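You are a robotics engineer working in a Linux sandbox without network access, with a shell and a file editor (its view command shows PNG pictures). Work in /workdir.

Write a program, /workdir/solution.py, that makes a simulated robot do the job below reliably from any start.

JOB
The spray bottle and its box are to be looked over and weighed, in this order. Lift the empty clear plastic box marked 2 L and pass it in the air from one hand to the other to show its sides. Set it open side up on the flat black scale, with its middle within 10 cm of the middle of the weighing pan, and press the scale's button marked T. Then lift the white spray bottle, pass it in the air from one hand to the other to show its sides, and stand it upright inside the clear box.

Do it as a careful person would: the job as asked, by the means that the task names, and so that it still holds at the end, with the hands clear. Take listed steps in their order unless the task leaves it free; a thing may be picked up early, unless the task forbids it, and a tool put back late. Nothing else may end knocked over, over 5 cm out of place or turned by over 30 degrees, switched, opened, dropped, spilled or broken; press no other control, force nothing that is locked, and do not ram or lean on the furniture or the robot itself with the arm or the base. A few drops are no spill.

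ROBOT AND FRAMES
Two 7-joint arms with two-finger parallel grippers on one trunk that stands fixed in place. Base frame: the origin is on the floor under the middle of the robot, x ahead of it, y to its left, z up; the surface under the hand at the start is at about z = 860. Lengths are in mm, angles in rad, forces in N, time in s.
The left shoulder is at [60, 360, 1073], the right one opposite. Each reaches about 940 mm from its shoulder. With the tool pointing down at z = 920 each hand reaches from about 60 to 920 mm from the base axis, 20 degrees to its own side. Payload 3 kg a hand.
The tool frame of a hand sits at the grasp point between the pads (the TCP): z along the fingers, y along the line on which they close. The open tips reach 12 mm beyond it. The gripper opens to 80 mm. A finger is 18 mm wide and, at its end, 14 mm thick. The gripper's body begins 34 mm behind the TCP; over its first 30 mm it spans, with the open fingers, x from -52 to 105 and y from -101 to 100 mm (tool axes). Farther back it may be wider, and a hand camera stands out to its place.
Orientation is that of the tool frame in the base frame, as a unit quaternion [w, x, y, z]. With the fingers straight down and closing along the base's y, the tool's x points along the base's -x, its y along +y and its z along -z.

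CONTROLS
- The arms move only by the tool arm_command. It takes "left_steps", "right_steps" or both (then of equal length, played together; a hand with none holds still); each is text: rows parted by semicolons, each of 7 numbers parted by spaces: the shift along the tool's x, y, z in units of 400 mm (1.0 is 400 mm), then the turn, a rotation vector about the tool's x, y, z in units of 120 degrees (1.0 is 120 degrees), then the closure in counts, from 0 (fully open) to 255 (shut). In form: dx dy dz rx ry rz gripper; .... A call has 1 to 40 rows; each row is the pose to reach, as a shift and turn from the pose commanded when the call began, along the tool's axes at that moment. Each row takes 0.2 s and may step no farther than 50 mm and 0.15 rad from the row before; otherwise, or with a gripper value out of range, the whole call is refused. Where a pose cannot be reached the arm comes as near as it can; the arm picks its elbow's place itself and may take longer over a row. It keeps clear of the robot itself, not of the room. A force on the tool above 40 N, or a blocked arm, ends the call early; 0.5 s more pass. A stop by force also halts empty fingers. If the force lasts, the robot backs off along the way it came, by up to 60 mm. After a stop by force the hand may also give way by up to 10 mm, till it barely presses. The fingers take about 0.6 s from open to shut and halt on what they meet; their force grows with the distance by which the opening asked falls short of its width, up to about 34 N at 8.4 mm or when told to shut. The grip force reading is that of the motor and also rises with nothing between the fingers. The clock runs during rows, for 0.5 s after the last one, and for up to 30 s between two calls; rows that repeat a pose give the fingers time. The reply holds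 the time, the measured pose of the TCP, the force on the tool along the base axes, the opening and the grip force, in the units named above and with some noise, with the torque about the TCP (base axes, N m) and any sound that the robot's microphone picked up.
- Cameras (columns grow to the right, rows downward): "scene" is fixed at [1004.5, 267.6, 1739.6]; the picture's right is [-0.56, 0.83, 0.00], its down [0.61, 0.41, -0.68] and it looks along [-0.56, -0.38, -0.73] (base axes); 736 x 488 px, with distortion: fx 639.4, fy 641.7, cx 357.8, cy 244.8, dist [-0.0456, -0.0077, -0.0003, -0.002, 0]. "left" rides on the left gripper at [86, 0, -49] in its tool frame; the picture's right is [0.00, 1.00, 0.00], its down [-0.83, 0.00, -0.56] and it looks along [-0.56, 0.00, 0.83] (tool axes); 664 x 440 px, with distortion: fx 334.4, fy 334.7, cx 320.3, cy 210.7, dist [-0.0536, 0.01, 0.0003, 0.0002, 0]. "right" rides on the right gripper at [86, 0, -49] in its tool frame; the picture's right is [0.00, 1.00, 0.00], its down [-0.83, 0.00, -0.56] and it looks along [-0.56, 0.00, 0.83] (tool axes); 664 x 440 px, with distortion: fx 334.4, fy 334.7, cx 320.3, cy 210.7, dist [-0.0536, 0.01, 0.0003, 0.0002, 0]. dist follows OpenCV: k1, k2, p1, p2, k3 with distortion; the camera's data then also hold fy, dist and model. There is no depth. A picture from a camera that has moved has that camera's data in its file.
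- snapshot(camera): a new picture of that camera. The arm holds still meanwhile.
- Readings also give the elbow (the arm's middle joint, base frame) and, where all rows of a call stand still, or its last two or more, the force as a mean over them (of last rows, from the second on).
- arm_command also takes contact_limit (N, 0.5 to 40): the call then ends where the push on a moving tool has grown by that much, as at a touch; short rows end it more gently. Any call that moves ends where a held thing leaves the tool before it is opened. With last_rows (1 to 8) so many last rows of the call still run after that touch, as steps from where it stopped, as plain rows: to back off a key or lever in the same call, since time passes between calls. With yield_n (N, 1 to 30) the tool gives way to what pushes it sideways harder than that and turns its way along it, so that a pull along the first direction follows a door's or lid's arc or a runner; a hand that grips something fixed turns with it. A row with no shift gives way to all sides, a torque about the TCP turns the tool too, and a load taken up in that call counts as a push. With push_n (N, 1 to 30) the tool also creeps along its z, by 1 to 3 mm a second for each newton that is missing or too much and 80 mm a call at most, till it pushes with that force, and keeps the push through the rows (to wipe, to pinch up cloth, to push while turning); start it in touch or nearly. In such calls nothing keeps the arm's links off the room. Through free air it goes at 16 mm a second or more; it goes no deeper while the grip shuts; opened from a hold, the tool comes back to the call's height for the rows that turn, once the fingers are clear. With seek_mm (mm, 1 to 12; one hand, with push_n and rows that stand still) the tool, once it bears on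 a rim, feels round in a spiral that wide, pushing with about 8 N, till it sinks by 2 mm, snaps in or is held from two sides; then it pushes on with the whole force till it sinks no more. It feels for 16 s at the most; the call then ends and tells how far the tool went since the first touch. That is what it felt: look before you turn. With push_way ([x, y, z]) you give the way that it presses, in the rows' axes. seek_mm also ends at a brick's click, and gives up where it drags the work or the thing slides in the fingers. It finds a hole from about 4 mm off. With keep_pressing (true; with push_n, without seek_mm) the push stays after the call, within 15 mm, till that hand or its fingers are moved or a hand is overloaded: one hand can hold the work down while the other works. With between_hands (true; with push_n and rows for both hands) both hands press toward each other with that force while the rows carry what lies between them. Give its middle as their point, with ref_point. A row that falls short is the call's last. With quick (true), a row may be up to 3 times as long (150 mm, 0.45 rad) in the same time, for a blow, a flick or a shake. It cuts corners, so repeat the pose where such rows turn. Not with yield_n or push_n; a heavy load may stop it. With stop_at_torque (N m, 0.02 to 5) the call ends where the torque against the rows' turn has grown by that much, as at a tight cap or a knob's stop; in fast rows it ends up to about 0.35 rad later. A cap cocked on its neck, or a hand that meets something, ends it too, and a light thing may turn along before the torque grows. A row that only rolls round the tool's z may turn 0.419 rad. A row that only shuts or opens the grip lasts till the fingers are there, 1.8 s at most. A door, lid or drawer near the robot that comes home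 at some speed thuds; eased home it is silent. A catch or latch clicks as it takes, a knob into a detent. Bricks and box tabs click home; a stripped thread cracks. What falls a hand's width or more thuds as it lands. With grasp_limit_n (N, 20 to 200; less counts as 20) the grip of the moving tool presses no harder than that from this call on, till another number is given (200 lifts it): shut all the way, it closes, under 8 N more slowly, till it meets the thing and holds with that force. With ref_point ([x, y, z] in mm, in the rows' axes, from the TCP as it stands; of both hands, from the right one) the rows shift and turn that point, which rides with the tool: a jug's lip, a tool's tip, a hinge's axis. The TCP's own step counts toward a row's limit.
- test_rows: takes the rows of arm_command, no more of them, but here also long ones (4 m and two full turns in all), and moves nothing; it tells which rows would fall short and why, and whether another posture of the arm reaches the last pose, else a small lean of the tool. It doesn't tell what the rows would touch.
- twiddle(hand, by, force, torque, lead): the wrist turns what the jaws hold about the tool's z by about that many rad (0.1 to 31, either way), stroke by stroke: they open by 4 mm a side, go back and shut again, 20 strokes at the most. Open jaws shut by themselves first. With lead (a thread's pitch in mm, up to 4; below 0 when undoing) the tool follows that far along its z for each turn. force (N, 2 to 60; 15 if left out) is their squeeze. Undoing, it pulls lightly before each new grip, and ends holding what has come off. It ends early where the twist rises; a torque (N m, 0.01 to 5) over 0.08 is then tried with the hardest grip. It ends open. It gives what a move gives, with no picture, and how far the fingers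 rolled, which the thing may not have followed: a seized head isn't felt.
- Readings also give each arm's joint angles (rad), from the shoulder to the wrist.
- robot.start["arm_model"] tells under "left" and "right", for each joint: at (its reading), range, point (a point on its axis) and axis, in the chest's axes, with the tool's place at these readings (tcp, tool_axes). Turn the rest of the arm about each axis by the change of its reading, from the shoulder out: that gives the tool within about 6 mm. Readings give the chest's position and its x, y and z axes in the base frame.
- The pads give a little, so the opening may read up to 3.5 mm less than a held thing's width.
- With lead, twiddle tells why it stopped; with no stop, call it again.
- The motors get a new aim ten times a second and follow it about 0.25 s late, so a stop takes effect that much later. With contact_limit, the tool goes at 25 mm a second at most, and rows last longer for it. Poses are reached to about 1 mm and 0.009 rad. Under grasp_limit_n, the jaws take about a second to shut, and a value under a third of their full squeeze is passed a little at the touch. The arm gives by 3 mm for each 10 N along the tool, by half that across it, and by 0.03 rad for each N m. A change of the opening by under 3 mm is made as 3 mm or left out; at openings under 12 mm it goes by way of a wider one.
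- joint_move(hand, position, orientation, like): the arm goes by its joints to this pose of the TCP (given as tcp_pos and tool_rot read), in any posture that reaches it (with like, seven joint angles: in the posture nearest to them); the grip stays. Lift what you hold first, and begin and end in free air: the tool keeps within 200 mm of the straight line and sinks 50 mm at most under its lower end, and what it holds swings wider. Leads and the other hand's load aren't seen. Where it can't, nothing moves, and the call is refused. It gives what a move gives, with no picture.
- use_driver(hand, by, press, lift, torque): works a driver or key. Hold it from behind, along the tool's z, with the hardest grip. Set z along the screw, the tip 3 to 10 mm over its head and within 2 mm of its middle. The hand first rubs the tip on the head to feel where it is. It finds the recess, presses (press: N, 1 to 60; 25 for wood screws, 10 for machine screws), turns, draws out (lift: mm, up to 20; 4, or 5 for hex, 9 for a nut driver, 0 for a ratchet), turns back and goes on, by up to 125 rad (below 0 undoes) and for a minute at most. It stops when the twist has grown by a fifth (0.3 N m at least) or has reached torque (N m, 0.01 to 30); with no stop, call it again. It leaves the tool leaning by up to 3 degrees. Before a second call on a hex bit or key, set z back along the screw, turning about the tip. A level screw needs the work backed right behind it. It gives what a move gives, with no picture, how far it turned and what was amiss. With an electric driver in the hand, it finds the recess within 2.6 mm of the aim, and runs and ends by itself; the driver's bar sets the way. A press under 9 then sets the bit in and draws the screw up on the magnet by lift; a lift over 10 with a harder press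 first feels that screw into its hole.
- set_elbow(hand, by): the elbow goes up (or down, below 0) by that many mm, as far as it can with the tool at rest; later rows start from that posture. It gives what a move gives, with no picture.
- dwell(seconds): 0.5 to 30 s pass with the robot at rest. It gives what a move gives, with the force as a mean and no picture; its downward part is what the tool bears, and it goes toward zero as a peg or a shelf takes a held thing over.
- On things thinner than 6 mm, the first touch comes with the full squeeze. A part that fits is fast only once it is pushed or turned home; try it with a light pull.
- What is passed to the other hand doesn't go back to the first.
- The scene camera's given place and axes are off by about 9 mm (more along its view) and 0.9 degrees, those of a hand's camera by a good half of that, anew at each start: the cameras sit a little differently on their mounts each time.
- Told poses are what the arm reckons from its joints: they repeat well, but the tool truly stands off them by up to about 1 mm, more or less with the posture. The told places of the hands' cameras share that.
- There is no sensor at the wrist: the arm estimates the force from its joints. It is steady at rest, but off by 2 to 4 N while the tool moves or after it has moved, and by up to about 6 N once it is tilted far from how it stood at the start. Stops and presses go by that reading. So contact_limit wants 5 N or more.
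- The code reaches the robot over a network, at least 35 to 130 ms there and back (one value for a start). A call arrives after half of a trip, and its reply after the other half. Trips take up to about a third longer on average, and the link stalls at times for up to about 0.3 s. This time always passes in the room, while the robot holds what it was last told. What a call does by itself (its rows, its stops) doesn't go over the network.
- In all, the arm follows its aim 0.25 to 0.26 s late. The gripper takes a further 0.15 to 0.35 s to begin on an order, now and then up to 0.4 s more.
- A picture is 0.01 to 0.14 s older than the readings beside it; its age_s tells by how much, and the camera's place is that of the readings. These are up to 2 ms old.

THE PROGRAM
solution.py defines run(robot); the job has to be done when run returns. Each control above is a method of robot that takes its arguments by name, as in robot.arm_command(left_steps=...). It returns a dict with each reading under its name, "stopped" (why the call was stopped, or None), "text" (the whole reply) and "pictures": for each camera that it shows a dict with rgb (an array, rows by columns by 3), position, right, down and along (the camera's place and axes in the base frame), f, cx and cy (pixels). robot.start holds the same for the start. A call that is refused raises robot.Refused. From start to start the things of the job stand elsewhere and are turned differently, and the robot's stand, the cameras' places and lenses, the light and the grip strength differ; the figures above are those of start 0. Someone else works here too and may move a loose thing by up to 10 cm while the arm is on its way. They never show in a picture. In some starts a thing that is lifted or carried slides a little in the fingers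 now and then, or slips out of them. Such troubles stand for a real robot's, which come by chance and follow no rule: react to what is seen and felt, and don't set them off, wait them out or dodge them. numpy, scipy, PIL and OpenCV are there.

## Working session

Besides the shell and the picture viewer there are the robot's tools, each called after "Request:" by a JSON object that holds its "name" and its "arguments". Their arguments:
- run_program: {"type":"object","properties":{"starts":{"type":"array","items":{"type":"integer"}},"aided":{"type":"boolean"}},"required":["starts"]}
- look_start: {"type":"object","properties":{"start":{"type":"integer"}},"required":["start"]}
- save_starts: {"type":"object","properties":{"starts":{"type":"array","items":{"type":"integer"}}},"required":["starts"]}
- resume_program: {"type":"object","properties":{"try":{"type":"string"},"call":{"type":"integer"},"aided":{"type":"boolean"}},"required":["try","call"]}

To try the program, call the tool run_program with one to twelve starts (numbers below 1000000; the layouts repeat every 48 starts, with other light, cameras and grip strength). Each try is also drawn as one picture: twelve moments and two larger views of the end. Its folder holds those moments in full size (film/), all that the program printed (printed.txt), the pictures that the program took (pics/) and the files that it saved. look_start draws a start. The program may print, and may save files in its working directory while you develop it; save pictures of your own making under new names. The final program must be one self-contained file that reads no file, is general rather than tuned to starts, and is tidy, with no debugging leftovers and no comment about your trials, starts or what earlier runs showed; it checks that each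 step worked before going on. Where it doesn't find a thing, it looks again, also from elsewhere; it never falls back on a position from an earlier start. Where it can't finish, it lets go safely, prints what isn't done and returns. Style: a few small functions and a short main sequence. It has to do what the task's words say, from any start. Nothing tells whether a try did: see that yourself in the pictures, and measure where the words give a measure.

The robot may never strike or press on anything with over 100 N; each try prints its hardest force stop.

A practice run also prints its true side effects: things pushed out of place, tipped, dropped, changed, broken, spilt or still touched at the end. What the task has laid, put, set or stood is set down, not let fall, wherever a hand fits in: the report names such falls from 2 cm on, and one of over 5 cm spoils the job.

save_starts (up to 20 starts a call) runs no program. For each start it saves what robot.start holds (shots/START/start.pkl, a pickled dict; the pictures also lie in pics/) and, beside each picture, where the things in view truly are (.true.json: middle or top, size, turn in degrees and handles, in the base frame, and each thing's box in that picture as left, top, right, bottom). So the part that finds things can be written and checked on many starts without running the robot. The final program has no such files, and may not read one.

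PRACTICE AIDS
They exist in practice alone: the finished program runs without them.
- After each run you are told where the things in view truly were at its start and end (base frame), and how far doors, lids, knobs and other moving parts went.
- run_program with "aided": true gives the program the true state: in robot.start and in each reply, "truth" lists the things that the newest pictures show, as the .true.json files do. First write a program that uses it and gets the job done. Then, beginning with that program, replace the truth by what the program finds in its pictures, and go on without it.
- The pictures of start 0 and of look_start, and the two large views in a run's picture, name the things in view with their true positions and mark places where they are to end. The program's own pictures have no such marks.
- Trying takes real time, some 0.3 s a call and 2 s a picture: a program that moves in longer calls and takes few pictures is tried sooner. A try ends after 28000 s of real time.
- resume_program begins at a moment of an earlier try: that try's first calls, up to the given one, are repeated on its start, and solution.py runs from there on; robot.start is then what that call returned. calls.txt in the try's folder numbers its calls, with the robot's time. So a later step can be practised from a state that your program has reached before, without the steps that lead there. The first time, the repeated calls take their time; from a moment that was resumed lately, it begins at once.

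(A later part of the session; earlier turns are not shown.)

```bash
cd /workdir && sed -n 420,892p dev/main.py
```

```text
        return pose

    def carried(self, hand):
        return self.tcp(hand) @ inv(self.hold[hand])

    def view(self, hand):
        picture = self.robot.snapshot(camera=hand)["pictures"][hand]
        return View(hand, picture, self.tcp(hand), self.state[hand + "_opening"], self.mount[hand])

    def send(self, paths, **options):
        """Play hand poses as rows; tells whether they ran to their end."""
        for hand, path in paths.items():
            steps = [inv(self.aim[hand]) @ pose for pose in path]
            rows = [" ".join(f"{v:.5f}" for v in (*step[:3, 3] / 400, *turn_of(step) / 120)) for step in steps]
            options[hand + "_steps"] = ";".join(f"{row} {self.closure[hand]}" for row in rows)
        self.state.update(self.robot.arm_command(**options))
        for hand, path in paths.items():
            arrived = not self.state["stopped"] and near(self.tcp(hand), path[-1], 3, 1.2)
            self.aim[hand] = path[-1] if arrived else self.tcp(hand)
        for hand, grasp in list(self.held.items()):
            if self.state[hand + "_opening"] < grasp.widths[0] * 0.7:
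                self.at[grasp.thing.name] = self.carried(hand)
                self.lost.append(self.held.pop(hand).thing.name)
                raise Trouble(f"the {grasp.thing.name} slipped out of the {hand} hand")
        return not self.state["stopped"]

    def move(self, goals, step=40, exact=(), **options):
        """Take hands to poses in eased rows. The exact hands have to arrive; only a contact limit may stop the move."""
        if all(near(self.aim[hand], goal, 1, 0.3) for hand, goal in goals.items()):
            return
        size = 0
        for hand, goal in goals.items():
            way = [between(hand, self.aim[hand], goal, share) for share in np.linspace(0, 1, 9)]
            for part in (inv(a) @ b for a, b in zip(way, way[1:])):
                size = max(size, 8 * norm(part[:3, 3]) / step, 8 * norm(turn_of(part)) / 7.3)
        count = int(np.ceil(size)) + 4
        pace = np.minimum(np.minimum(np.arange(1, count + 1), np.arange(count, 0, -1)), 3)
        shares = np.cumsum(pace) / pace.sum()
        calls = [{hand: [between(hand, self.aim[hand], goal, share) for share in shares[k:k + 22]]
                  for hand, goal in goals.items()} for k in range(0, count, 22)]
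        if not all(self.send(paths, **options) for paths in calls) and "contact_limit" not in options:
            raise Trouble(self.state["stopped"])
        for hand in exact:
            if not near(self.tcp(hand), goals[hand], 9, 4):
                raise Trouble(f"the {hand} hand did not get to its place")

    def jaws(self, hand, opening):
        if opening:
            self.held.pop(hand, None)
        self.closure[hand] = round(255 * (1 - opening / 80))
        self.send({hand: [self.aim[hand]] * 4})

    def close_on(self, hand, grasp, pose):
        """Go gently from just behind a grasp onto the thing at this pose and take hold of it."""
        self.move({hand: pose @ grasp.pose}, 15, [hand], contact_limit=14)
        self.jaws(hand, 0)
        if not grasp.widths[0] < self.state[hand + "_opening"] < grasp.widths[1]:
            raise Trouble(f"the {hand} hand missed the {grasp.thing.name}")
        self.held[hand], self.hold[hand], self.width[hand] = grasp, grasp.pose, self.state[hand + "_opening"]

    def carry(self, hand, pose, step=28, **options):
        """Take what the hand holds to a pose. If it tips on the way, it prises the fingers apart."""
        self.move({hand: pose @ self.hold[hand]}, step, [] if options else [hand], **options)
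        if self.state[hand + "_opening"] > self.width[hand] + 3:
            raise Trouble(f"the {self.held[hand].thing.name} has tipped in the {hand} hand")

    def lift(self, hand, height):
        """Raise what the hand holds to at least this height over the table."""
        self.carry(hand, raised(self.carried(hand), max(0, TABLE + height - self.carried(hand)[2, 3])), 20)

    def let_go(self, hand, opening=80):
        if self.closure[hand]:
            self.jaws(hand, opening)
        self.move({hand: raised(backed(self.aim[hand], 110), 10)}, 25)

    def rise(self, hand):
        if self.aim[hand][2, 3] < TRAVEL - 60:
            self.move({hand: raised(self.aim[hand], TRAVEL - self.aim[hand][2, 3])})

    def rest(self, hand):
        self.rise(hand)
        self.closure[hand] = 0
        self.move({hand: tool((440, 370 * SIDE[hand], TRAVEL + 30))})

    def withdraw(self):
        """Bring the empty hands away from whatever they are at."""
        hands = [hand for hand in HANDS if hand not in self.held]
        for hand in hands:
            if self.aim[hand][2, 3] < TRAVEL - 5:
                self.let_go(hand)
        for hand in hands:
            self.rest(hand)


# ---------------------------------------------------------------- skills

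STATIONS = [((480, 330, 1260), -50, -12), ((470, 230, 1310), 0, -18), ((520, 210, 1230), 45, -12),
            ((560, 480, 1330), -20, -15), ((600, 180, 1340), -30, -5), ((400, 260, 1360), 15, -25)]


def look_round(rig, stations):
    """Views of the empty hands from stations over the table, mirrored for the right hand."""
    hands, views = [hand for hand in HANDS if hand not in rig.held], []
    for hand in hands:
        rig.rise(hand)
    for (x, y, z), yaw, lean in stations:
        rig.move({hand: tool((x, y * SIDE[hand], z), yaw * SIDE[hand], lean) for hand in hands})
        views += [rig.view(hand) for hand in hands]
    return views


def look_over(rig, pose):
    """A view onto the surroundings of a pose, by the nearest empty hand."""
    rig.withdraw()
    hand = max(set(HANDS) - set(rig.held), key=lambda hand: SIDE[hand] * pose[1, 3])
    way = pose[:2, 3] - (60, 300 * SIDE[hand])
    lean = heading((420, norm(way) - 350)) - 34
    rig.move({hand: level((60, 300 * SIDE[hand], 0), heading(way)) @ tool((430, 0, 1320), 0, lean)})
    return [rig.view(hand)]


def find(rig, thing, views=()):
    """Find a thing: in the given views, from above its last place, or by looking round."""
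    last = rig.at.get(thing.name)
    for look in (lambda: views, lambda: [] if last is None else look_over(rig, last),
                 lambda: look_round(rig, STATIONS[:3]), lambda: look_round(rig, STATIONS[3:])):
        pose = detect(look(), thing, (TABLE,) if last is None else thing.floors)
        if pose is not None:
            rig.at[thing.name] = pose
            return
    raise Trouble(f"the {thing.name} is not to be seen anywhere")


def still_there(rig, thing, views):
    """Whether the views show a thing where it was last known. Either way its pose is brought up to date."""
    pose = lies_at(views, thing, rig.at[thing.name])
    if pose is None:
        find(rig, thing, views)
        return False
    rig.at[thing.name] = pose
    return True


def check_hold(rig, hand, views):
    """Measure in the views whether the thing sits as taken, has slid or has tipped; tells whether they show it."""
    grasp, tcp = rig.held[hand], rig.tcp(hand)
    guesses = (0, 1), (0, (3, 1, 3, 1, 4, 1)), (0, (1, 2, 2, 4, 1, 1)), (-24, (1, 2, 2, 4, 1, 1))
    fits = [fit(views, grasp.thing, tcp @ frame(turn=(tip, 0, 0)) @ inv(rig.hold[hand]),
                np.multiply(grasp.play, slack), tcp) for tip, slack in guesses]
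    pose, backing, _ = next(each for each in fits if each[1] > max(other[1] for other in fits) - 0.04)
    if backing > SEEN:
        rig.hold[hand] = inv(pose) @ tcp
    if not near(rig.hold[hand], grasp.pose, 35, 13):
        raise Trouble(f"the {grasp.thing.name} hangs askew in the {hand} hand")
    return backing > SEEN


def hold_at(rig, hand, pose, watch):
    """Take the thing to a pose and have the other hand see how it sits, from the viewpoint watch or beside it."""
    rig.carry(hand, pose)
    for turn in (0, 15, 30):
        rig.move({OTHER[hand]: pose @ level((0, 0, 0), turn * SIDE[hand]) @ inv(pose) @ watch})
        views = [rig.view(OTHER[hand])]
        if check_hold(rig, hand, views):
            return views
    raise Trouble(f"the {rig.held[hand].thing.name} is not to be seen in the {hand} hand")


def lift_off(rig, hand, pose):
    """Lift the thing just taken at this pose; tells whether it is the bottle and has slid in the fingers."""
    before = rig.view(hand)
    rig.carry(hand, raised(pose, LOW), 12)
    return rig.held[hand].thing is BOTTLE and head_moved(before, rig.view(hand), rig.carried(hand))


def pick(rig, hand, choose, watched=False):
    """Lift a thing by the grasp that choose gives for its place, looking again on the way in case it is moved.

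    A pick is watched by the other hand where the hand's own camera cannot take in the whole thing.
    """
    watcher, retaken = OTHER[hand] if watched else hand, False
    rig.rise(watcher)
    for yaw in (70, 90, 50, 80):
        grasp, pose = choose()
        name, close_by = grasp.thing.name, backed(pose @ grasp.pose, 120)
        rig.at[name], watch = pose, viewpoint(place(pose, (0, 0, 100)), yaw * SIDE[hand], 45, 450)
        rig.rise(hand)
        for stage in (raised(close_by, TRAVEL - close_by[2, 3]), close_by, backed(close_by, -65)):
            rig.move({hand: stage, watcher: watch} if watched else {hand: stage})
            if not still_there(rig, grasp.thing, [rig.view(watcher)]):
                break
        else:
            rig.close_on(hand, grasp, rig.at[name])
            if not lift_off(rig, hand, rig.at[name]) or retaken:
                return rig.rest(OTHER[hand])
            print(f"The {name} slid in the {hand} hand and is taken anew.")
            set_down(rig, hand, rig.at[name])
            retaken = True
    raise Trouble(f"the {name} keeps being elsewhere than it was seen")


def hand_over(rig, giver, grasp, pose, watch):
    """Pass the thing in the air; the taker has it once the giver's fingers are open."""
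    taker = OTHER[giver]
    rig.lift(giver, pose[2, 3] - TABLE)
    hold_at(rig, giver, pose, watch)
    rig.move({taker: backed(rig.carried(giver) @ grasp.pose, 90)}, exact=[taker])
    rig.close_on(taker, grasp, rig.carried(giver))
    rig.jaws(giver, 80)


def set_down(rig, hand, pose, opening=80):
    """Lower the thing until it bears on what is under it, and let go. It bears early if it has slid in the fingers."""
    name = rig.held[hand].thing.name
    for limit, early in ((6, 6), (9, LOW)):
        rig.carry(hand, raised(pose, -12), 6, contact_limit=limit)
        if rig.carried(hand)[2, 3] < pose[2, 3] + early:
            rig.at[name] = pose
            return rig.let_go(hand, opening)
    rig.carry(hand, raised(rig.carried(hand), 40), 15)
    raise Trouble(f"something is in the way under the {name}")


def put_down(rig, hand, goal):
    """Take the bottle to a goal on the table, over the box if that is in the way."""
    box = rig.at["box"]
    gaps = norm(np.linspace(rig.carried(hand)[:2, 3], goal[:2, 3]) - box[:2, 3], axis=1)
    crosses = gaps.min() < np.clip(gaps[0] - 5, 100, 200)
    rig.lift(hand, box[2, 3] - TABLE + 125 if crosses else LOW)
    rig.carry(hand, raised(goal, rig.carried(hand)[2, 3] - TABLE))
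    rig.carry(hand, raised(goal, LOW), 20)
    set_down(rig, hand, goal)


def shift_bottle(rig, hand):
    """Unless it stands about there, move the bottle by its head to its place on that hand's side."""
    def choose():
        def cost(grasp):
            (start, off_start), (end, off_end) = (wrist(hand, p @ grasp.pose) for p in (rig.at["bottle"], goal))
            return abs(end - start) + 100 * max(abs(off_start), abs(off_end), 145)
        return min(HEAD_TOP, key=cost), rig.at["bottle"]

    goal = rig.aside[hand]
    if not near(rig.at["bottle"], goal, 110, 25):
        pick(rig, hand, choose)
        put_down(rig, hand, goal)
        still_there(rig, BOTTLE, [rig.view(hand)])


def stand_up(rig, hand):
    """Take the fallen bottle by its neck and tip it up over its foot, turning it to where the wrist has room."""
    find(rig, FALLEN)
    rig.withdraw()
    rig.jaws(hand, 56)
    pick(rig, hand, lambda: (NECK, rig.at["bottle"]))
    turn = -30 * SIDE[hand] - wrist(hand, rig.at["bottle"])[1]
    for share in np.linspace(0.25, 1, 6):
        pose = rig.at["bottle"] @ level((0, 0, 4), turn * share) @ frame(turn=(0, -90 * share, 0))
        rig.carry(hand, pose, 12)
    set_down(rig, hand, pose)


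# ---------------------------------------------------------------- the job

def meeting(rig, thing, height=100):
    """The thing's pose over the bare strip of table in front of the scale, where the hands meet."""
    y, yaw = (30, 90) if thing is BOX else (-80, 270)
    return level((rig.at["scale"][0, 3] - 290, y, TABLE + height), yaw)


def box_place(rig):
    """The box's pose on the pan: aslant, so that the button stays free and the left hand reaches in lengthwise."""
    return rig.at["scale"] @ level((5, 28, PAN), 125)


def bottle_in_box(rig):
    return norm((rig.at["bottle"] - rig.at["box"])[:2, 3]) < 80


def survey(rig):
    """find the scale, the box and the bottle"""
    rig.mount = dict.fromkeys(HANDS, np.eye(4))
    views = look_round(rig, STATIONS[:4])
    rig.mount = calibrate(views)
    for view in views:
        view.seat(rig.mount[view.hand])
    for thing in (SCALE, BOX, BOTTLE):
        find(rig, thing, views)
    # Its flat sides face along the table there, so that it does not go over the edge if it slips and topples.
    rig.aside["right"] = level(bare_spot(views, rig.at["scale"][:3, 3] - (245, 380, 0)), 160)
    rig.aside["left"] = frame((0, 300, 0)) @ meeting(rig, BOTTLE, 0)


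def clear_way(rig):
    """stand the bottle out of the way to the scale"""
    shift_bottle(rig, "right")
    rig.rest("right")


def pass_box(rig):
    """pass the box from the left hand to the right"""
    pick(rig, "left", lambda: (BOX_END, facing(rig.at["box"], 70)), watched=True)
    pose = meeting(rig, BOX)
    hand_over(rig, "left", BOX_SIDE, pose, viewpoint(place(pose, (-10, 0, 82)), 90, 62, 270))


def set_box(rig):
    """set the box on the scale"""
    rig.withdraw()
    if "right" not in rig.held:
        pick(rig, "right", lambda: (BOX_SIDE, facing(rig.at["box"], 100)), watched=True)
    watch = viewpoint(place(rig.at["scale"], (0, 10, 80)), -52, 42, 500)
    rig.move({"left": watch})
    if not still_there(rig, SCALE, [rig.view("left")]):
        raise Trouble("the scale was not where it had been")
    # A box that tips in the fingers hangs low, so it goes in gentle legs and from the front, where the table is bare.
    front, over = rig.at["scale"] @ level((-195, 20, 100), 92), raised(box_place(rig), 70)
    for share in np.linspace(0, 1, 4):
        rig.carry("right", between("right", front, over, share), contact_limit=14)
    hold_at(rig, "right", over, watch)
    set_down(rig, "right", box_place(rig), 60)
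    check_box(rig, [rig.view("left")])
    rig.rest("left")


def check_box(rig, views):
    """The box has to be at its place on the pan, or it is set and tared anew."""
    still_there(rig, BOX, views)
    rig.at["box"] = facing(rig.at["box"], heading(box_place(rig)[:, 0]))
    if not near(rig.at["box"], box_place(rig), 25, 12):
        rig.done -= {set_box, press_tare}
        raise Trouble("the box is not at its place on the scale")


def press_tare(rig):
    """press T"""
    def on_button(height):  # square to the box's long side, with the gripper's body leaning away from the rim
        point = place(rig.at["scale"], np.add(BUTTON, (0, 0, height)))
        return tool(point, heading(rig.at["box"][:, 0]) - 90, 22) @ frame((-9, 0, -12))

    def display():
        rig.move({"right": backed(on_button(0), 115)})
        view = rig.view("right")
        view.hide(place(rig.at["box"], BOX.parts[1][0]))
        if not still_there(rig, SCALE, [view]):
            check_box(rig, look_over(rig, rig.at["box"]))
            raise Trouble("the scale was not where it had been")
        return shows_weight(view, rig.at["scale"])

    if place(inv(rig.at["box"]) @ rig.at["scale"], BUTTON)[1] < 122:
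        rig.done.discard(set_box)
        raise Trouble("the box leaves no room for the hand at the button")
    rig.closure["right"] = 255
    weighed = display()
    for depth in (6, 8, 11):
        rig.move({"right": on_button(8)}, 25, ["right"], contact_limit=14)
        rig.move({"right": on_button(-depth)}, 2, contact_limit=3 * depth)
        clicked = "click" in rig.state["text"]
        if not display() and (clicked or weighed):
            return rig.rest("right")
    raise Trouble("the scale did not go to zero")


def pass_bottle(rig):
    """pass the bottle from the right hand to the left"""
    shift_bottle(rig, "right")
    pick(rig, "right", lambda: (HEAD_FRONT, rig.at["bottle"]))
    rig.carry("right", meeting(rig, BOTTLE, LOW))
    pose = meeting(rig, BOTTLE)
    hand_over(rig, "right", HEAD_BACK, pose, viewpoint(place(pose, (0, 0, 160)), -45, 30, 370))


def stand_bottle(rig):
    """stand the bottle in the box"""
    rig.withdraw()
    if "left" not in rig.held:
        if not bottle_in_box(rig):
            shift_bottle(rig, "left")
        pick(rig, "left", lambda: (HEAD_BACK, rig.at["bottle"]), watched=True)
    rig.lift("left", 140)
    rig.carry("left", frame((0, 100, 0)) @ meeting(rig, BOTTLE, 140))
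    watch = viewpoint(place(rig.at["scale"], (0, 30, 190)), 48, 42, 400)
    rig.move({"right": watch})
    check_box(rig, [rig.view("right")])
    rig.move({"right": watch})
    spot = rig.at["box"] @ level((20, 0, BOX_FLOOR), 188)
    views = hold_at(rig, "left", raised(spot, 115), watch)
    if lies_at(views, BOX, rig.at["box"]) is None:
        raise Trouble("the box was not where it had been")
    hold_at(rig, "left", raised(spot, 30), watch)
    set_down(rig, "left", spot)


def check_end(rig):
    """see the bottle upright in the box, with the hands clear"""
    rig.rest("left")
    rig.move({"right": viewpoint(place(rig.at["scale"], (0, 30, 190)), 48, 42, 400)})
    still_there(rig, BOTTLE, [rig.view("right")])
    if not bottle_in_box(rig):
        rig.done.discard(stand_bottle)
        raise Trouble("the bottle stands outside the box")
    rig.withdraw()


JOB = (survey, clear_way, pass_box, set_box, press_tare, pass_bottle, stand_bottle, check_end)


def free_hands(rig):
    """Put down what is held, the way it was taken so that it settles however it hangs, and clear the hands."""
    rig.withdraw()
    for hand, grasp in list(rig.held.items()):
        rig.hold[hand], rig.width[hand] = grasp.pose, np.inf
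        if grasp is NECK:
            set_down(rig, hand, rig.at["bottle"])
        elif grasp.thing is BOX:  # onto the bare strip: straight back, if it is already on its way to the scale
            y = min(rig.carried(hand)[1, 3], meeting(rig, BOX)[1, 3])
            spot = level((rig.at["scale"][0, 3] - 265, y, TABLE), 90)
            rig.carry(hand, raised(spot, LOW), contact_limit=30)
            rig.carry(hand, raised(spot, 5), 2, contact_limit=24)  # eases it flat if it is wedged aslant
            set_down(rig, hand, spot)
        else:
            in_front = near(rig.carried(hand), meeting(rig, BOTTLE), 60, 20)
            put_down(rig, hand, meeting(rig, BOTTLE, 0) if in_front else rig.aside[hand])
        rig.rest(hand)


def recover(rig):
    """Free the hands and find again what has slipped out; the bottle may have fallen over."""
    free_hands(rig)
    if "box" in rig.lost:
        find(rig, BOX)
    if "bottle" in rig.lost:
        try:
            find(rig, BOTTLE)
        except Trouble:
            stand_up(rig, "left" if pass_bottle in rig.done else "right")
            find(rig, BOTTLE)
    rig.lost.clear()
    rig.withdraw()


def release(rig):
    """Lower what is still held until it bears on anything, and let go there."""
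    for hand in list(rig.held):
        rig.move({hand: raised(rig.aim[hand], TABLE - rig.carried(hand)[2, 3])}, 3, contact_limit=14)
        rig.let_go(hand)


def give_up(rig):
    for clear in (free_hands, release):
        try:
            clear(rig)
        except (Trouble, rig.robot.Refused) as why:
            print("Trouble while clearing the hands:", why)
    print("Not done:", "; ".join(step.__doc__ for step in JOB if step not in rig.done))


def run(robot):
    rig, troubles, unsettled = Rig(robot), 0, False
    while len(rig.done) < len(JOB):
        step = next(step for step in JOB if step not in rig.done)
        try:
            if unsettled:
                recover(rig)
            step(rig)
            rig.done.add(step)
            unsettled = False
        except (Trouble, robot.Refused) as why:
            print(f"Trouble while trying to {step.__doc__}: {why}")
            troubles, unsettled = troubles + 1, True
            if troubles == 8:
                return give_up(rig)
    print("Done: the bottle stands in the tared box on the scale.")
```

```bash
cd /workdir && cat dev/probe344b.py; cat dev/wrap.py; cat dev/build.py; cat dev/lg.py; cat dev/ik.py; ls runs | tail -40; cat dev/sheet.py
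```

```text
_i0=Rig.__init__
def _i(rig,robot):
    _i0(rig,robot)
    rig.mount={h:np.array(v) for h,v in {'left': [[0.999995, -0.003239, 0.000349, -0.362927], [0.003237, 0.999972, 0.006712, 3.279865], [-0.000371, -0.006711, 0.999977, -5.302847], [0.0, 0.0, 0.0, 1.0]], 'right': [[0.999977, 0.00438, 0.005159, 5.227392], [-0.004433, 0.999937, 0.010305, -2.163368], [-0.005114, -0.010328, 0.999934, 3.297805], [0.0, 0.0, 0.0, 1.0]]}.items()}
    rig.at={'scale':level((783,-100,TABLE),0),'box':level((787,-67,878),126),'bottle':level((521,-500,TABLE),250)}
    rig.aside={'right':level((538,-480,TABLE),160),'left':frame((0,300,0))@meeting(rig,BOTTLE,0)}
    rig.done={survey,clear_way,pass_box,set_box,press_tare}
Rig.__init__=_i
_WAYS=[250,70,250]
_lo0=lift_off
def lift_off(rig,hand,pose):
    r=_lo0(rig,hand,pose)
    if rig.held[hand] is HEAD_FRONT and _WAYS:
        way=_WAYS.pop(0); print('FORCED TOPPLE toward',way)
        edge=level(pose[:3,3],way)
        rig.move({hand:raised(edge@frame(turn=(0,20,0))@inv(edge)@pose,LOW)@rig.hold[hand]},12)
        rig.jaws(hand,80); rig.robot.dwell(seconds=2)
        r=rig.robot.snapshot(camera='scene'); print('LANDED',[(t['centre'],t['yaw'],t['tilt']) for t in r.get('truth',[]) if t['name']=='spray bottle'])
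        rig.at['bottle']=pose; rig.lost.append('bottle'); raise Trouble('forced slip')
    return r


# ======== dev wrapper (not part of the final program)
import pickle as _pk, time as _tm
_LOG=[]; _TR={}; _ST={'step':''}
_NAMES={'box':'finished parts box','bottle':'spray bottle','scale':'bench scale pan'}
def _f(T): return '(%.0f %.0f %.0f y%.0f t%.1f)'%(*T[:3,3],heading(T[:,0]),np.degrees(np.arccos(min(1,abs(T[2,2])))))
def _true(name):
    t=_TR.get(_NAMES[name])
    if not t: return ''
    if name=='scale': return 'true %s'%t['top']
    return 'true %s y%s t%s'%(t['centre'],t['yaw'],t['tilt'])
def _centre(name,T): return place(T,{'box':(0,0,41),'bottle':(3.5,0,135),'scale':(0,0,18)}[name])
_send0,_fit0,_cal0,_run0,_det0=Rig.send,fit,calibrate,run,detect
def _send(s,paths,**o):
    try: return _send0(s,paths,**o)
    finally:
        st=s.state
        for h,p in paths.items():
            d=inv(p[-1])@s.tcp(h)
            print(' ',h[0],st['t'],np.round(st[h+'_tcp_pos']).astype(int),'e%.0f/%.1f'%(norm(d[:3,3]),norm(turn_of(d))),'Fz',st[h+'_contact_force'][2],'op',st[h+'_opening'],'q',' '.join('%.1f'%q for q in st[h+'_joint angles']),o.get('contact_limit',''),(st['stopped'] or '').replace('the force on the tool changed by as much as was asked','TOUCH').split('; the commanded')[0])
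        if 'heard' in st['text']: print('  HEARD',st['text'].split('heard')[-1][:80])
Rig.send=_send
def _view(s,hand):
    r=s.robot.snapshot(camera=hand); pic=r['pictures'][hand]
    _TR.clear(); _TR.update({t['name']:t for t in r.get('truth',[])})
    v=View(hand,pic,s.tcp(hand),s.state[hand+'_opening'],s.mount[hand]); v.n=len(_LOG)
    _LOG.append(dict(hand=hand,pic=pic,tcp=s.tcp(hand),opening=s.state[hand+'_opening'],mount=s.mount[hand],truth=dict(_TR),step=_ST['step'],fits=[]))
    return v
Rig.view=_view
def fit(views,thing,pose,*a,**k):
    T,q,n=_fit0(views,thing,pose,*a,**k)
    for v in views: _LOG[v.n]['fits'].append((thing.name,pose,T,q,n,a))
    if not _ST.get('quiet'):
        t=_TR.get(_NAMES[thing.name]); e=''
        if t: e='ERR %s'%np.round(_centre(thing.name,T)-t.get('centre',t.get('top')),1)
        print('FIT v%d'%views[-1].n,thing.name,_f(pose),'->',_f(T),'q%.2f/%.2f'%(q,n),_true(thing.name),e)
    return T,q,n
def detect(views,thing,heights):
    if not views: return None
    _ST['quiet']=1; T=_det0(views,thing,heights); _ST['quiet']=0
    print('DETECT v%d'%views[-1].n,thing.name,None if T is None else _f(T),['%.2f/%.2f'%f[3:5] for f in _LOG[views[-1].n]['fits'] if f[0]==thing.name],_true(thing.name))
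    return T
def calibrate(views):
    m=_cal0(views); print('CAL',[np.round(np.r_[m[h][:3,3],turn_of(m[h])],1).tolist() for h in HANDS])
    for v in views: _LOG[v.n]['mount']=m[v.hand]
    return m
def _named(f):
    def g(rig): _ST['step']=f.__name__; print('STEP',f.__name__); return f(rig)
    g.__doc__=f.__doc__; return g
JOB=tuple(_named(f) for f in JOB); survey,clear_way,pass_box,set_box,press_tare,pass_bottle,stand_bottle,check_end=JOB
def run(robot):
    try: _run0(robot)
    finally: _pk.dump(_LOG,open('log.pkl','wb')); print(' '*3000)
_hm0=head_moved
def head_moved(before,after,bottle):
    r=_hm0(before,after,bottle); c=(after.log-before.log)[after.clear<before.clear]; t=_TR.get('spray bottle')
    print('HEAD %.2f'%np.mean(abs(c-np.median(c,0)).max(1)>0.25),r,len(c),'slide %.0f'%(bottle[2,3]+135-t['centre'][2]) if t else '')
    return r
import sys
s=open('/workdir/dev/main.py').read()
if len(sys.argv)>1: s+=open('/workdir/dev/wrap.py').read()
open('/workdir/solution.py','w').write(s)
import sys; sys.path.insert(0,'/workdir/dev')
import pickle, numpy as np, cv2, main as m
from common import sheet, save
TH={'box':m.BOX,'bottle':m.BOTTLE,'scale':m.SCALE}
def read(run): return pickle.load(open(f'/workdir/runs/{run}/log.pkl','rb'))
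def view(e): return m.View(e['hand'],e['pic'],e['tcp'],e['opening'],e['mount'])
def true(e,name):
    t=e['truth'].get({'box':'finished parts box','bottle':'spray bottle','scale':'bench scale pan'}[name])
    if not t: return None
    if name=='scale': return m.level(np.array(t['top'])-[0,0,18],t['yaw']+90)
    if name=='box': return m.level(t['centre'],t['yaw'])@m.frame((0,0,-41))
    return m.level(t['centre'],t['yaw']+180)@m.frame((-3.5,0,-135))
def outline(im,v,thing,T,col,k=1):
    for pts,c in thing.parts:
        uv=(v.project(m.place(T,pts))+.5)*k-.5
        cv2.polylines(im,[cv2.convexHull((uv*16).astype(np.int32))],True,col,1,cv2.LINE_AA,4)
def show(e,n,fits=True):
    v=view(e); im=e['pic']['rgb'].copy()
    if fits:
        for name in {f[0] for f in e['fits']}:
            f=max((f for f in e['fits'] if f[0]==name),key=lambda f:f[3]); outline(im,v,TH[name],f[2],(255,0,0))
    cv2.putText(im,'v%s'%n,(5,28),0,.9,(255,0,255),2); return im
if __name__=='__main__':
    L=read(sys.argv[1]); ns=[int(a) for a in sys.argv[2:]]
    save('/workdir/out/a.png',sheet([show(L[n],n) for n in ns],min(3,len(ns)),.9 if len(ns)>2 else 1.2))
import pickle,glob,sys,numpy as np
sys.path.insert(0,'/workdir/dev'); import main as m
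from scipy.optimize import least_squares
from scipy.spatial.transform import Rotation as R
st=pickle.load(open(sorted(glob.glob('/workdir/shots/*/start.pkl'))[0],'rb'))
am=st['arm_model']['right']
chest=np.array(st['chest position'])
def fk(q):
    T=np.eye(4)
    for at,p,ax,a in zip(am['at'],am['point'],am['axis'],q):
        r=R.from_rotvec(np.array(ax)*(a-at)).as_matrix(); M=np.eye(4); M[:3,:3]=r; p=np.array(p); M[:3,3]=p-r@p; T=T@M
    E=np.eye(4); E[:3,:3]=np.array(am['tool_axes']).T; E[:3,3]=am['tcp']
    return m.frame(chest)@T@E
def ik(G):
    q0=np.array([0.3,-0.3,0.3,2.8,-0.1,0.4,-0.8])
    def f(q):
        d=np.linalg.inv(G)@fk(q); return np.r_[d[:3,3],m.turn_of(d)*5,(q[2]-0.25)*5]
    s=least_squares(f,q0); return np.round(s.x,2),np.round(np.abs(s.fun[:6]).max(),2)
if __name__=='__main__':
    print(am['range'])
    for x,y in ((443,-101),(443,30),(443,-140),(443,-172),(443,-200),(463,-172),(473,-172),(493,-172)):
        print(x,y,ik(m.level((x,y,860),90)@m.BOX_SIDE.pose),ik(m.level((x,y,905),90)@m.BOX_SIDE.pose)[0][3])
072_start319
072_start320
072_start321
072_start322
073_start311
074_start311
075_start311
076_start323
076_start324
076_start325
076_start326
076_start327
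076_start328
076_start329
076_start330
076_start331
076_start332
076_start333
076_start334
077_start280
077_start287
077_start300
077_start303
077_start311
077_start316
078_start311
079_start335
079_start336
079_start337
079_start338
079_start339
079_start340
079_start341
079_start342
079_start343
079_start344
079_start345
079_start346
080_start344
081_start344
"""Contact sheet from a clean run: box pass view, display before/after T, bottle pass view, end view."""
import sys,glob,json,numpy as np,cv2
from PIL import Image
tiles=[]
for d in sorted(glob.glob(f'/workdir/runs/{sys.argv[1]}_*')):
    pics=sorted(glob.glob(d+'/pics/*.png')); info=[]
    for p in pics:
        j=json.load(open(p[:-4]+'.json')); info.append((p,np.array(j['position']),np.array(j['along'])))
    right=[i for i in info if i[0].endswith('right.png')]
    # the display views: right camera low and far out
    disp=[i for i in right if i[1][2]<1090 and i[1][0]>480]
    row=[]
    for i in (disp[0],disp[-1]):
        im=np.array(Image.open(i[0]).convert('RGB'))[120:300,280:500]; row.append(cv2.resize(im,(200,163),interpolation=cv2.INTER_AREA))
    t=np.hstack(row); cv2.putText(t,d.split('start')[1]+' n%d'%len(disp),(4,14),0,0.5,(255,0,0),2); tiles.append(t)
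while len(tiles)%3: tiles.append(tiles[0]*0)
Image.fromarray(np.vstack([np.hstack(tiles[k:k+3]) for k in range(0,len(tiles),3)])).save('/workdir/out/a.png')
```

```bash
cd /workdir && python3 dev/sheet.py 079 && grep -v '^ *$' runs/081_start344/printed.txt | cut -c1-170 | tail -120
```

```text
  r 552.6 [ 472 -421 1320] e0/0.4 Fz -1.5 op 80.0 q -1.8 0.6 2.1 1.6 -0.4 2.1 0.6  
DETECT v88 bottle (522 -485 860 y-121 t0.0) ['0.82/0.82', '0.17/0.17', '0.45/0.45', '0.26/0.26'] true [449.0, -599.0, 887.0] y-31.0 t91
  r 555.1 [ 440 -370 1300] e0/0.3 Fz 0.1 op 80.0 q -1.9 0.9 2.4 1.9 -0.5 1.9 0.6  
  r 556.8 [ 440 -371 1300] e1/0.3 Fz 0.5 op 56.0 q -1.9 0.9 2.4 1.9 -0.5 1.9 0.6  
  r 561.6 [ 427 -641 1270] e1/0.4 Fz -0.1 op 56.0 q -2.5 0.6 2.2 1.8 -0.5 1.7 1.9  
FIT v89 bottle (522 -485 860 y-121 t0.0) -> (521 -487 860 y-121 t0.0) q0.81/0.25 true [449.0, -599.0, 887.0] y-31.0 t91 ERR [ 69.8 108.7 108. ]
  r 564.4 [ 428 -640 1006] e1/0.3 Fz 0.2 op 56.0 q -2.5 0.6 1.9 2.4 -0.7 1.1 2.0  
FIT v90 bottle (521 -487 860 y-121 t0.0) -> (522 -484 860 y-121 t0.0) q0.84/0.21 true [449.0, -599.0, 887.0] y-31.0 t91 ERR [ 71.1 111.7 108. ]
  r 566.4 [ 427 -641  942] e0/0.3 Fz 0.8 op 56.0 q -2.3 0.4 1.7 2.5 -0.6 0.8 1.9  
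FIT v91 bottle (522 -484 860 y-121 t0.0) -> (523 -482 860 y-121 t0.0) q0.82/0.16 true [449.0, -599.0, 887.0] y-31.0 t91 ERR [ 72.7 114.2 108. ]
  r 569.4 [ 429 -637  886] e1/0.3 Fz -0.5 op 56.0 q -2.0 0.3 1.3 2.5 -0.5 0.6 1.8 14 
  r 571.2 [ 428 -637  886] e1/0.3 Fz -0.2 op 38.1 q -2.0 0.3 1.3 2.5 -0.5 0.6 1.8  
  r 573.4 [ 429 -637  932] e0/0.2 Fz -4.2 op 36.8 q -2.4 0.2 1.7 2.5 -0.3 0.7 1.7  
  r 577.1 [ 562 -635  958] e1/0.3 Fz -4.3 op 35.0 q -1.5 0.3 1.1 2.2 -1.0 0.7 1.6  
  r 579.9 [ 610 -581  993] e1/0.3 Fz -4.7 op 33.9 q -1.5 0.2 1.1 2.3 -1.3 0.5 1.5  
  r 582.5 [ 614 -518 1020] e1/0.2 Fz -2.8 op 32.3 q -1.6 0.2 1.2 2.3 -2.1 0.1 2.0  
  r 584.8 [ 581 -477 1039] e1/0.2 Fz -3.8 op 31.0 q -2.0 0.9 1.6 2.4 -2.6 0.2 1.6  
  r 587.2 [ 537 -473 1047] e1/0.6 Fz -7.5 op 30.9 q -1.9 1.2 1.4 2.3 -2.5 -0.3 1.0  
  r 588.7 [ 526 -484 1046] e27/18.3 Fz -8.4 op 30.9 q -1.9 1.3 1.4 2.1 -2.9 -0.6 1.3  
Trouble while trying to pass the bottle from the right hand to the left: the right hand did not get to its place
  r 590.0 [ 525 -487 1045] e116/83.7 Fz -4.3 op 31.0 q -1.9 1.3 1.4 2.1 -2.8 -0.5 1.3 6 stopped in row 3 (right hand): TOUCH
  r 591.9 [ 525 -487 1046] e0/0.2 Fz 0.1 op 80.0 q -1.9 1.3 1.4 2.1 -2.8 -0.5 1.3  
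  r 593.2 [ 501 -505 1053] e81/0.5 Fz 0.4 op 80.0 q -2.0 1.3 1.4 2.1 -2.9 -0.6 1.3  
  r 594.4 [ 502 -503 1097] e173/0.6 Fz 1.0 op 80.0 q -2.0 1.2 1.5 2.1 -2.9 -0.6 1.4  
  r 596.2 [ 483 -461 1159] e173/62.2 Fz -1.1 op 80.0 q -2.3 0.7 2.0 2.2 -2.9 -0.6 2.0  
  r 597.1 [ 480 -461 1162] e112/0.1 Fz -0.5 op 80.0 q -2.4 0.7 2.0 2.2 -2.9 -0.6 2.0  
  r 598.1 [ 480 -460 1167] e103/0.7 Fz 0.0 op 80.0 q -2.4 0.7 2.0 2.2 -2.8 -0.6 2.0  
  r 599.0 [ 479 -457 1169] e162/61.2 Fz -0.1 op 80.0 q -2.4 0.6 2.1 2.2 -2.8 -0.6 2.0  
  r 599.8 [ 478 -456 1170] e151/82.3 Fz -0.3 op 80.0 q -2.4 0.6 2.1 2.2 -2.8 -0.6 2.1  
DETECT v93 bottle None ['0.19/0.08', '0.19/0.08', '0.24/0.10', '0.25/0.09', '0.17/0.02', '0.09/0.04', '0.10/0.05', '0.10/0.05'] true [525.0, -487.0, 995.0] y135.0 t0
  r 601.9 [ 479 -455 1176] e95/0.2 Fz -0.7 op 80.0 q -2.5 0.6 2.1 2.2 -2.8 -0.6 2.1  
  l 602.6 [ 441  369 1298] e67/49.9 Fz -0.6 op 79.8 q 0.4 -0.5 -0.3 2.0 -0.1 1.7 0.1  
  r 602.6 [ 479 -454 1175] e150/71.2 Fz -0.5 op 80.0 q -2.5 0.6 2.1 2.2 -2.8 -0.6 2.1  
  l 603.5 [ 442  366 1298] e139/17.5 Fz 0.0 op 79.8 q 0.4 -0.5 -0.3 2.0 -0.1 1.7 0.1  
  r 603.5 [ 479 -450 1176] e258/76.3 Fz 1.0 op 80.0 q -2.5 0.6 2.2 2.2 -2.8 -0.6 2.1  
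  l 604.6 [ 448  356 1294] e175/44.5 Fz -1.8 op 79.8 q 0.4 -0.5 -0.3 2.0 -0.1 1.7 0.2  
  r 604.6 [ 482 -440 1176] e239/90.4 Fz 1.2 op 80.0 q -2.6 0.5 2.3 2.2 -2.8 -0.6 2.1  
DETECT v99 bottle None ['0.12/0.13', '0.12/0.14', '0.12/0.13', '0.15/0.18', '0.16/0.18', '0.13/0.17', '0.13/0.20', '0.14/0.16'] true [525.0, -487.0, 995.0] y135.0 t0
  r 608.0 [ 482 -439 1180] e90/0.7 Fz 0.9 op 80.0 q -2.6 0.5 2.3 2.2 -2.7 -0.6 2.1  
  l 608.8 [ 450  359 1295] e168/24.7 Fz -1.9 op 79.8 q 0.4 -0.5 -0.3 2.0 -0.1 1.7 0.1  
  r 608.8 [ 483 -439 1181] e173/68.2 Fz 1.4 op 80.0 q -2.6 0.5 2.3 2.2 -2.7 -0.6 2.1  
  l 609.6 [ 455  354 1297] e231/30.5 Fz -1.2 op 79.8 q 0.4 -0.5 -0.3 1.9 -0.1 1.7 0.1  
  r 609.6 [ 484 -437 1180] e324/58.1 Fz 0.2 op 80.0 q -2.7 0.5 2.3 2.2 -2.7 -0.6 2.1  
  l 610.7 [ 453  351 1298] e123/26.4 Fz -1.5 op 79.8 q 0.4 -0.5 -0.3 1.9 -0.1 1.7 0.2  
  r 610.7 [ 484 -436 1180] e265/84.6 Fz 0.3 op 80.0 q -2.7 0.5 2.3 2.2 -2.7 -0.6 2.1  
DETECT v105 bottle None ['0.13/0.13', '0.15/0.17', '0.15/0.17', '0.14/0.15', '0.11/0.13', '0.11/0.13', '0.12/0.11', '0.11/0.11'] true [525.0, -487.0, 995.0] y135.0 t0
  r 614.1 [ 480 -437 1183] e112/0.1 Fz 0.6 op 80.0 q -2.7 0.5 2.4 2.2 -2.7 -0.6 2.1  
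  l 615.6 [ 440  371 1300] e1/0.4 Fz -0.3 op 79.8 q 0.4 -0.5 -0.3 2.0 -0.1 1.7 0.1  
  r 616.6 [ 480 -436 1187] e83/0.6 Fz 0.3 op 80.0 q -2.7 0.5 2.4 2.2 -2.7 -0.6 2.1  
  r 617.4 [ 480 -435 1187] e137/56.7 Fz 0.3 op 80.0 q -2.7 0.5 2.4 2.2 -2.7 -0.6 2.1  
  r 618.1 [ 480 -435 1187] e136/78.6 Fz 0.5 op 80.0 q -2.7 0.5 2.4 2.2 -2.7 -0.6 2.1  
DETECT v106 bottle None ['0.25/0.11', '0.18/0.17', '0.28/0.25', '0.20/0.13'] true [525.0, -487.0, 995.0] y135.0 t0
  r 619.6 [ 481 -435 1190] e80/0.7 Fz -0.1 op 80.0 q -2.8 0.5 2.4 2.2 -2.7 -0.6 2.1  
  l 620.4 [ 442  369 1299] e67/49.6 Fz -0.1 op 79.8 q 0.4 -0.5 -0.3 2.0 -0.1 1.7 0.1  
  r 620.4 [ 481 -434 1191] e125/70.6 Fz -0.2 op 80.0 q -2.8 0.5 2.4 2.2 -2.7 -0.6 2.1  
  l 621.4 [ 442  366 1299] e139/17.4 Fz 0.0 op 79.8 q 0.4 -0.5 -0.3 2.0 -0.1 1.7 0.1  
  r 621.4 [ 481 -432 1190] e236/73.8 Fz 0.4 op 80.0 q -2.8 0.5 2.4 2.2 -2.7 -0.6 2.1  
  l 622.5 [ 447  355 1294] e175/44.7 Fz -1.8 op 79.8 q 0.4 -0.5 -0.2 2.0 -0.1 1.7 0.2  
  r 622.5 [ 482 -428 1189] e226/88.9 Fz 1.0 op 80.0 q -2.8 0.5 2.5 2.2 -2.7 -0.6 2.1  
DETECT v112 bottle None ['0.14/0.19', '0.19/0.21', '0.21/0.23', '0.14/0.26'] true [525.0, -487.0, 995.0] y135.0 t0
  r 624.7 [ 483 -428 1192] e78/0.1 Fz -0.4 op 80.0 q -2.8 0.5 2.5 2.2 -2.7 -0.6 2.1  
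  l 625.5 [ 450  358 1296] e168/24.8 Fz -1.0 op 79.8 q 0.4 -0.5 -0.3 2.0 -0.1 1.7 0.1  
  r 625.5 [ 484 -428 1192] e166/67.5 Fz 0.7 op 80.0 q -2.8 0.5 2.5 2.2 -2.7 -0.6 2.1  
  l 626.4 [ 455  353 1297] e230/30.0 Fz -1.3 op 79.8 q 0.4 -0.5 -0.3 1.9 -0.1 1.7 0.1  
  r 626.4 [ 486 -427 1192] e310/58.3 Fz 2.3 op 80.0 q -2.8 0.5 2.5 2.2 -2.7 -0.6 2.1  
  l 627.2 [ 454  351 1298] e123/26.8 Fz -1.7 op 79.8 q 0.4 -0.5 -0.2 1.9 -0.1 1.7 0.1  
  r 627.2 [ 485 -426 1192] e251/84.2 Fz -0.1 op 80.0 q -2.8 0.5 2.5 2.2 -2.7 -0.6 2.1  
DETECT v118 bottle None ['0.19/0.16', '0.15/0.28', '0.13/0.17', '0.12/0.22'] true [525.0, -487.0, 995.0] y135.0 t0
Trouble while trying to pass the bottle from the right hand to the left: the bottle is not to be seen anywhere
  r 629.5 [ 482 -428 1194] e112/0.5 Fz 1.1 op 80.0 q -2.9 0.5 2.5 2.2 -2.7 -0.6 2.1  
  l 631.1 [ 440  369 1300] e1/0.5 Fz -1.6 op 79.8 q 0.4 -0.5 -0.3 2.0 -0.1 1.7 0.1  
  r 632.0 [ 483 -427 1199] e71/0.5 Fz 0.4 op 80.0 q -2.9 0.5 2.5 2.2 -2.7 -0.6 2.1  
  r 632.8 [ 483 -427 1199] e124/56.8 Fz 0.4 op 80.0 q -2.9 0.5 2.5 2.2 -2.7 -0.6 2.1  
  r 633.7 [ 479 -429 1200] e112/0.4 Fz -0.1 op 80.0 q -2.9 0.5 2.5 2.2 -2.7 -0.6 2.1  
  r 634.7 [ 480 -429 1204] e66/0.5 Fz -0.2 op 80.0 q -2.9 0.5 2.5 2.2 -2.7 -0.6 2.1  
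  r 635.4 [ 480 -429 1204] e119/57.7 Fz -0.1 op 80.0 q -2.9 0.5 2.5 2.2 -2.7 -0.6 2.1  
  r 636.3 [ 481 -429 1204] e122/79.4 Fz -0.2 op 80.0 q -2.8 0.5 2.5 2.2 -2.7 -0.6 2.1  
DETECT v119 bottle None ['0.13/0.07', '0.12/0.04', '0.07/0.03', '0.07/0.03', '0.20/0.01', '0.02/0.00', '0.04/0.01', '0.06/0.00'] true [525.0, -487.0, 995.0] y135.0 t0
  r 638.1 [ 481 -429 1208] e62/0.7 Fz -0.2 op 80.0 q -2.9 0.5 2.5 2.2 -2.7 -0.6 2.1  
  l 639.1 [ 443  366 1297] e64/47.0 Fz -1.0 op 79.8 q 0.4 -0.5 -0.3 2.0 -0.1 1.7 0.0  
  r 639.1 [ 482 -428 1206] e112/71.6 Fz 0.0 op 80.0 q -2.9 0.5 2.5 2.2 -2.7 -0.6 2.1  
  l 640.0 [ 444  362 1297] e135/17.1 Fz -1.4 op 79.8 q 0.4 -0.5 -0.3 2.0 -0.1 1.7 0.1  
  r 640.0 [ 483 -426 1205] e223/74.9 Fz -0.2 op 80.0 q -2.9 0.5 2.5 2.2 -2.7 -0.6 2.1  
  l 640.9 [ 445  360 1296] e180/49.2 Fz -0.7 op 79.8 q 0.4 -0.5 -0.3 2.0 -0.1 1.7 0.1  
  r 640.9 [ 484 -426 1204] e220/90.9 Fz 0.5 op 80.0 q -2.9 0.5 2.5 2.2 -2.7 -0.6 2.1  
DETECT v125 bottle None ['0.10/0.14', '0.14/0.15', '0.13/0.17', '0.10/0.13', '0.09/0.15', '0.12/0.18', '0.12/0.15', '0.13/0.18'] true [525.0, -487.0, 995.0] y135.0 t0
  r 644.3 [ 484 -426 1208] e62/0.5 Fz -0.8 op 80.0 q -2.9 0.5 2.5 2.2 -2.7 -0.6 2.1  
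  l 645.1 [ 448  363 1297] e165/21.3 Fz -1.8 op 79.8 q 0.4 -0.5 -0.3 2.0 -0.1 1.7 0.1  
  r 645.1 [ 485 -426 1208] e153/69.8 Fz -0.2 op 80.0 q -2.8 0.5 2.5 2.2 -2.7 -0.6 2.1  
  l 646.0 [ 453  357 1298] e234/26.0 Fz -0.5 op 79.8 q 0.4 -0.5 -0.3 1.9 -0.1 1.7 0.1  
  r 646.0 [ 486 -425 1208] e301/59.9 Fz 0.5 op 80.0 q -2.9 0.5 2.5 2.2 -2.7 -0.6 2.1  
  l 646.9 [ 452  355 1300] e124/29.3 Fz -0.7 op 79.8 q 0.4 -0.5 -0.3 1.9 -0.1 1.7 0.1  
  r 646.9 [ 486 -425 1208] e240/86.0 Fz 0.7 op 80.0 q -2.9 0.5 2.5 2.2 -2.7 -0.6 2.1  
DETECT v131 bottle None ['0.12/0.17', '0.14/0.17', '0.15/0.17', '0.15/0.17', '0.13/0.16', '0.11/0.15', '0.11/0.13', '0.12/0.14'] true [525.0, -487.0, 995.0] y135.0 t0
  r 650.4 [ 483 -426 1210] e112/0.8 Fz 0.1 op 80.0 q -2.9 0.5 2.5 2.2 -2.7 -0.6 2.1  
  l 652.0 [ 440  370 1300] e0/0.3 Fz -1.4 op 79.8 q 0.3 -0.5 -0.3 2.0 -0.1 1.7 0.1  
  r 652.9 [ 484 -426 1213] e57/0.5 Fz -0.1 op 80.0 q -2.9 0.5 2.5 2.2 -2.7 -0.6 2.1  
  r 653.7 [ 483 -426 1212] e113/58.9 Fz 0.0 op 80.0 q -2.8 0.5 2.5 2.2 -2.7 -0.6 2.1  
  r 654.4 [ 485 -427 1212] e115/80.8 Fz 0.1 op 80.0 q -2.8 0.5 2.5 2.2 -2.7 -0.6 2.1  
DETECT v132 bottle None ['0.18/0.18', '0.00/0.00', '0.17/0.17', '0.00/0.00'] true [525.0, -487.0, 995.0] y135.0 t0
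  l 655.8 [ 443  367 1296] e63/47.2 Fz -0.1 op 79.8 q 0.4 -0.5 -0.3 2.0 -0.1 1.7 0.0  
  r 655.8 [ 484 -424 1211] e107/71.7 Fz 0.5 op 80.0 q -2.9 0.5 2.5 2.2 -2.7 -0.6 2.1  
  l 656.6 [ 444  363 1296] e136/17.0 Fz -0.5 op 79.8 q 0.4 -0.5 -0.3 2.0 -0.1 1.7 0.1  
  r 656.6 [ 485 -424 1210] e219/75.5 Fz 0.4 op 80.0 q -2.8 0.5 2.5 2.2 -2.7 -0.6 2.1  
  l 657.5 [ 446  359 1295] e179/48.7 Fz -0.2 op 79.8 q 0.4 -0.5 -0.3 2.0 -0.1 1.7 0.1  
  r 657.5 [ 486 -423 1210] e217/91.6 Fz 0.0 op 80.0 q -2.9 0.5 2.5 2.2 -2.7 -0.6 2.1  
DETECT v138 bottle None ['0.13/0.17', '0.16/0.16', '0.14/0.19', '0.19/0.23'] true [525.0, -487.0, 995.0] y135.0 t0
  r 659.6 [ 486 -424 1213] e57/0.0 Fz -0.8 op 80.0 q -2.9 0.5 2.5 2.2 -2.7 -0.6 2.1  
  l 660.4 [ 448  363 1296] e165/21.3 Fz -0.7 op 79.8 q 0.4 -0.5 -0.3 2.0 -0.1 1.7 0.1  
  r 660.4 [ 487 -424 1213] e149/69.7 Fz 0.4 op 80.0 q -2.9 0.5 2.5 2.2 -2.7 -0.6 2.1  
  l 661.3 [ 453  357 1298] e234/26.1 Fz -1.7 op 79.8 q 0.4 -0.5 -0.3 1.9 -0.1 1.7 0.1  
  r 661.3 [ 489 -422 1212] e296/60.2 Fz 0.2 op 80.0 q -2.8 0.5 2.5 2.2 -2.6 -0.6 2.1  
  l 662.1 [ 452  355 1299] e125/29.0 Fz -2.0 op 79.8 q 0.4 -0.5 -0.3 1.9 -0.1 1.7 0.1  
  r 662.1 [ 488 -422 1212] e237/86.8 Fz 0.5 op 80.0 q -2.8 0.5 2.5 2.2 -2.6 -0.6 2.1  
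DETECT v144 bottle None ['0.14/0.19', '0.22/0.25', '0.14/0.19', '0.12/0.17'] true [525.0, -487.0, 995.0] y135.0 t0
Trouble while trying to pass the bottle from the right hand to the left: the bottle is not to be seen anywhere
  r 664.3 [ 485 -423 1214] e112/0.5 Fz 0.7 op 80.0 q -2.9 0.5 2.5 2.2 -2.7 -0.6 2.1  
  l 665.8 [ 440  370 1300] e1/0.5 Fz -1.0 op 79.8 q 0.4 -0.5 -0.3 2.0 -0.1 1.7 0.1  
  r 666.6 [ 485 -423 1213] e111/58.8 Fz -0.4 op 80.0 q -2.9 0.5 2.5 2.2 -2.7 -0.6 2.1  
Not done: pass the bottle from the right hand to the left; stand the bottle in the box; see the bottle upright in the box, with the hands clear
```

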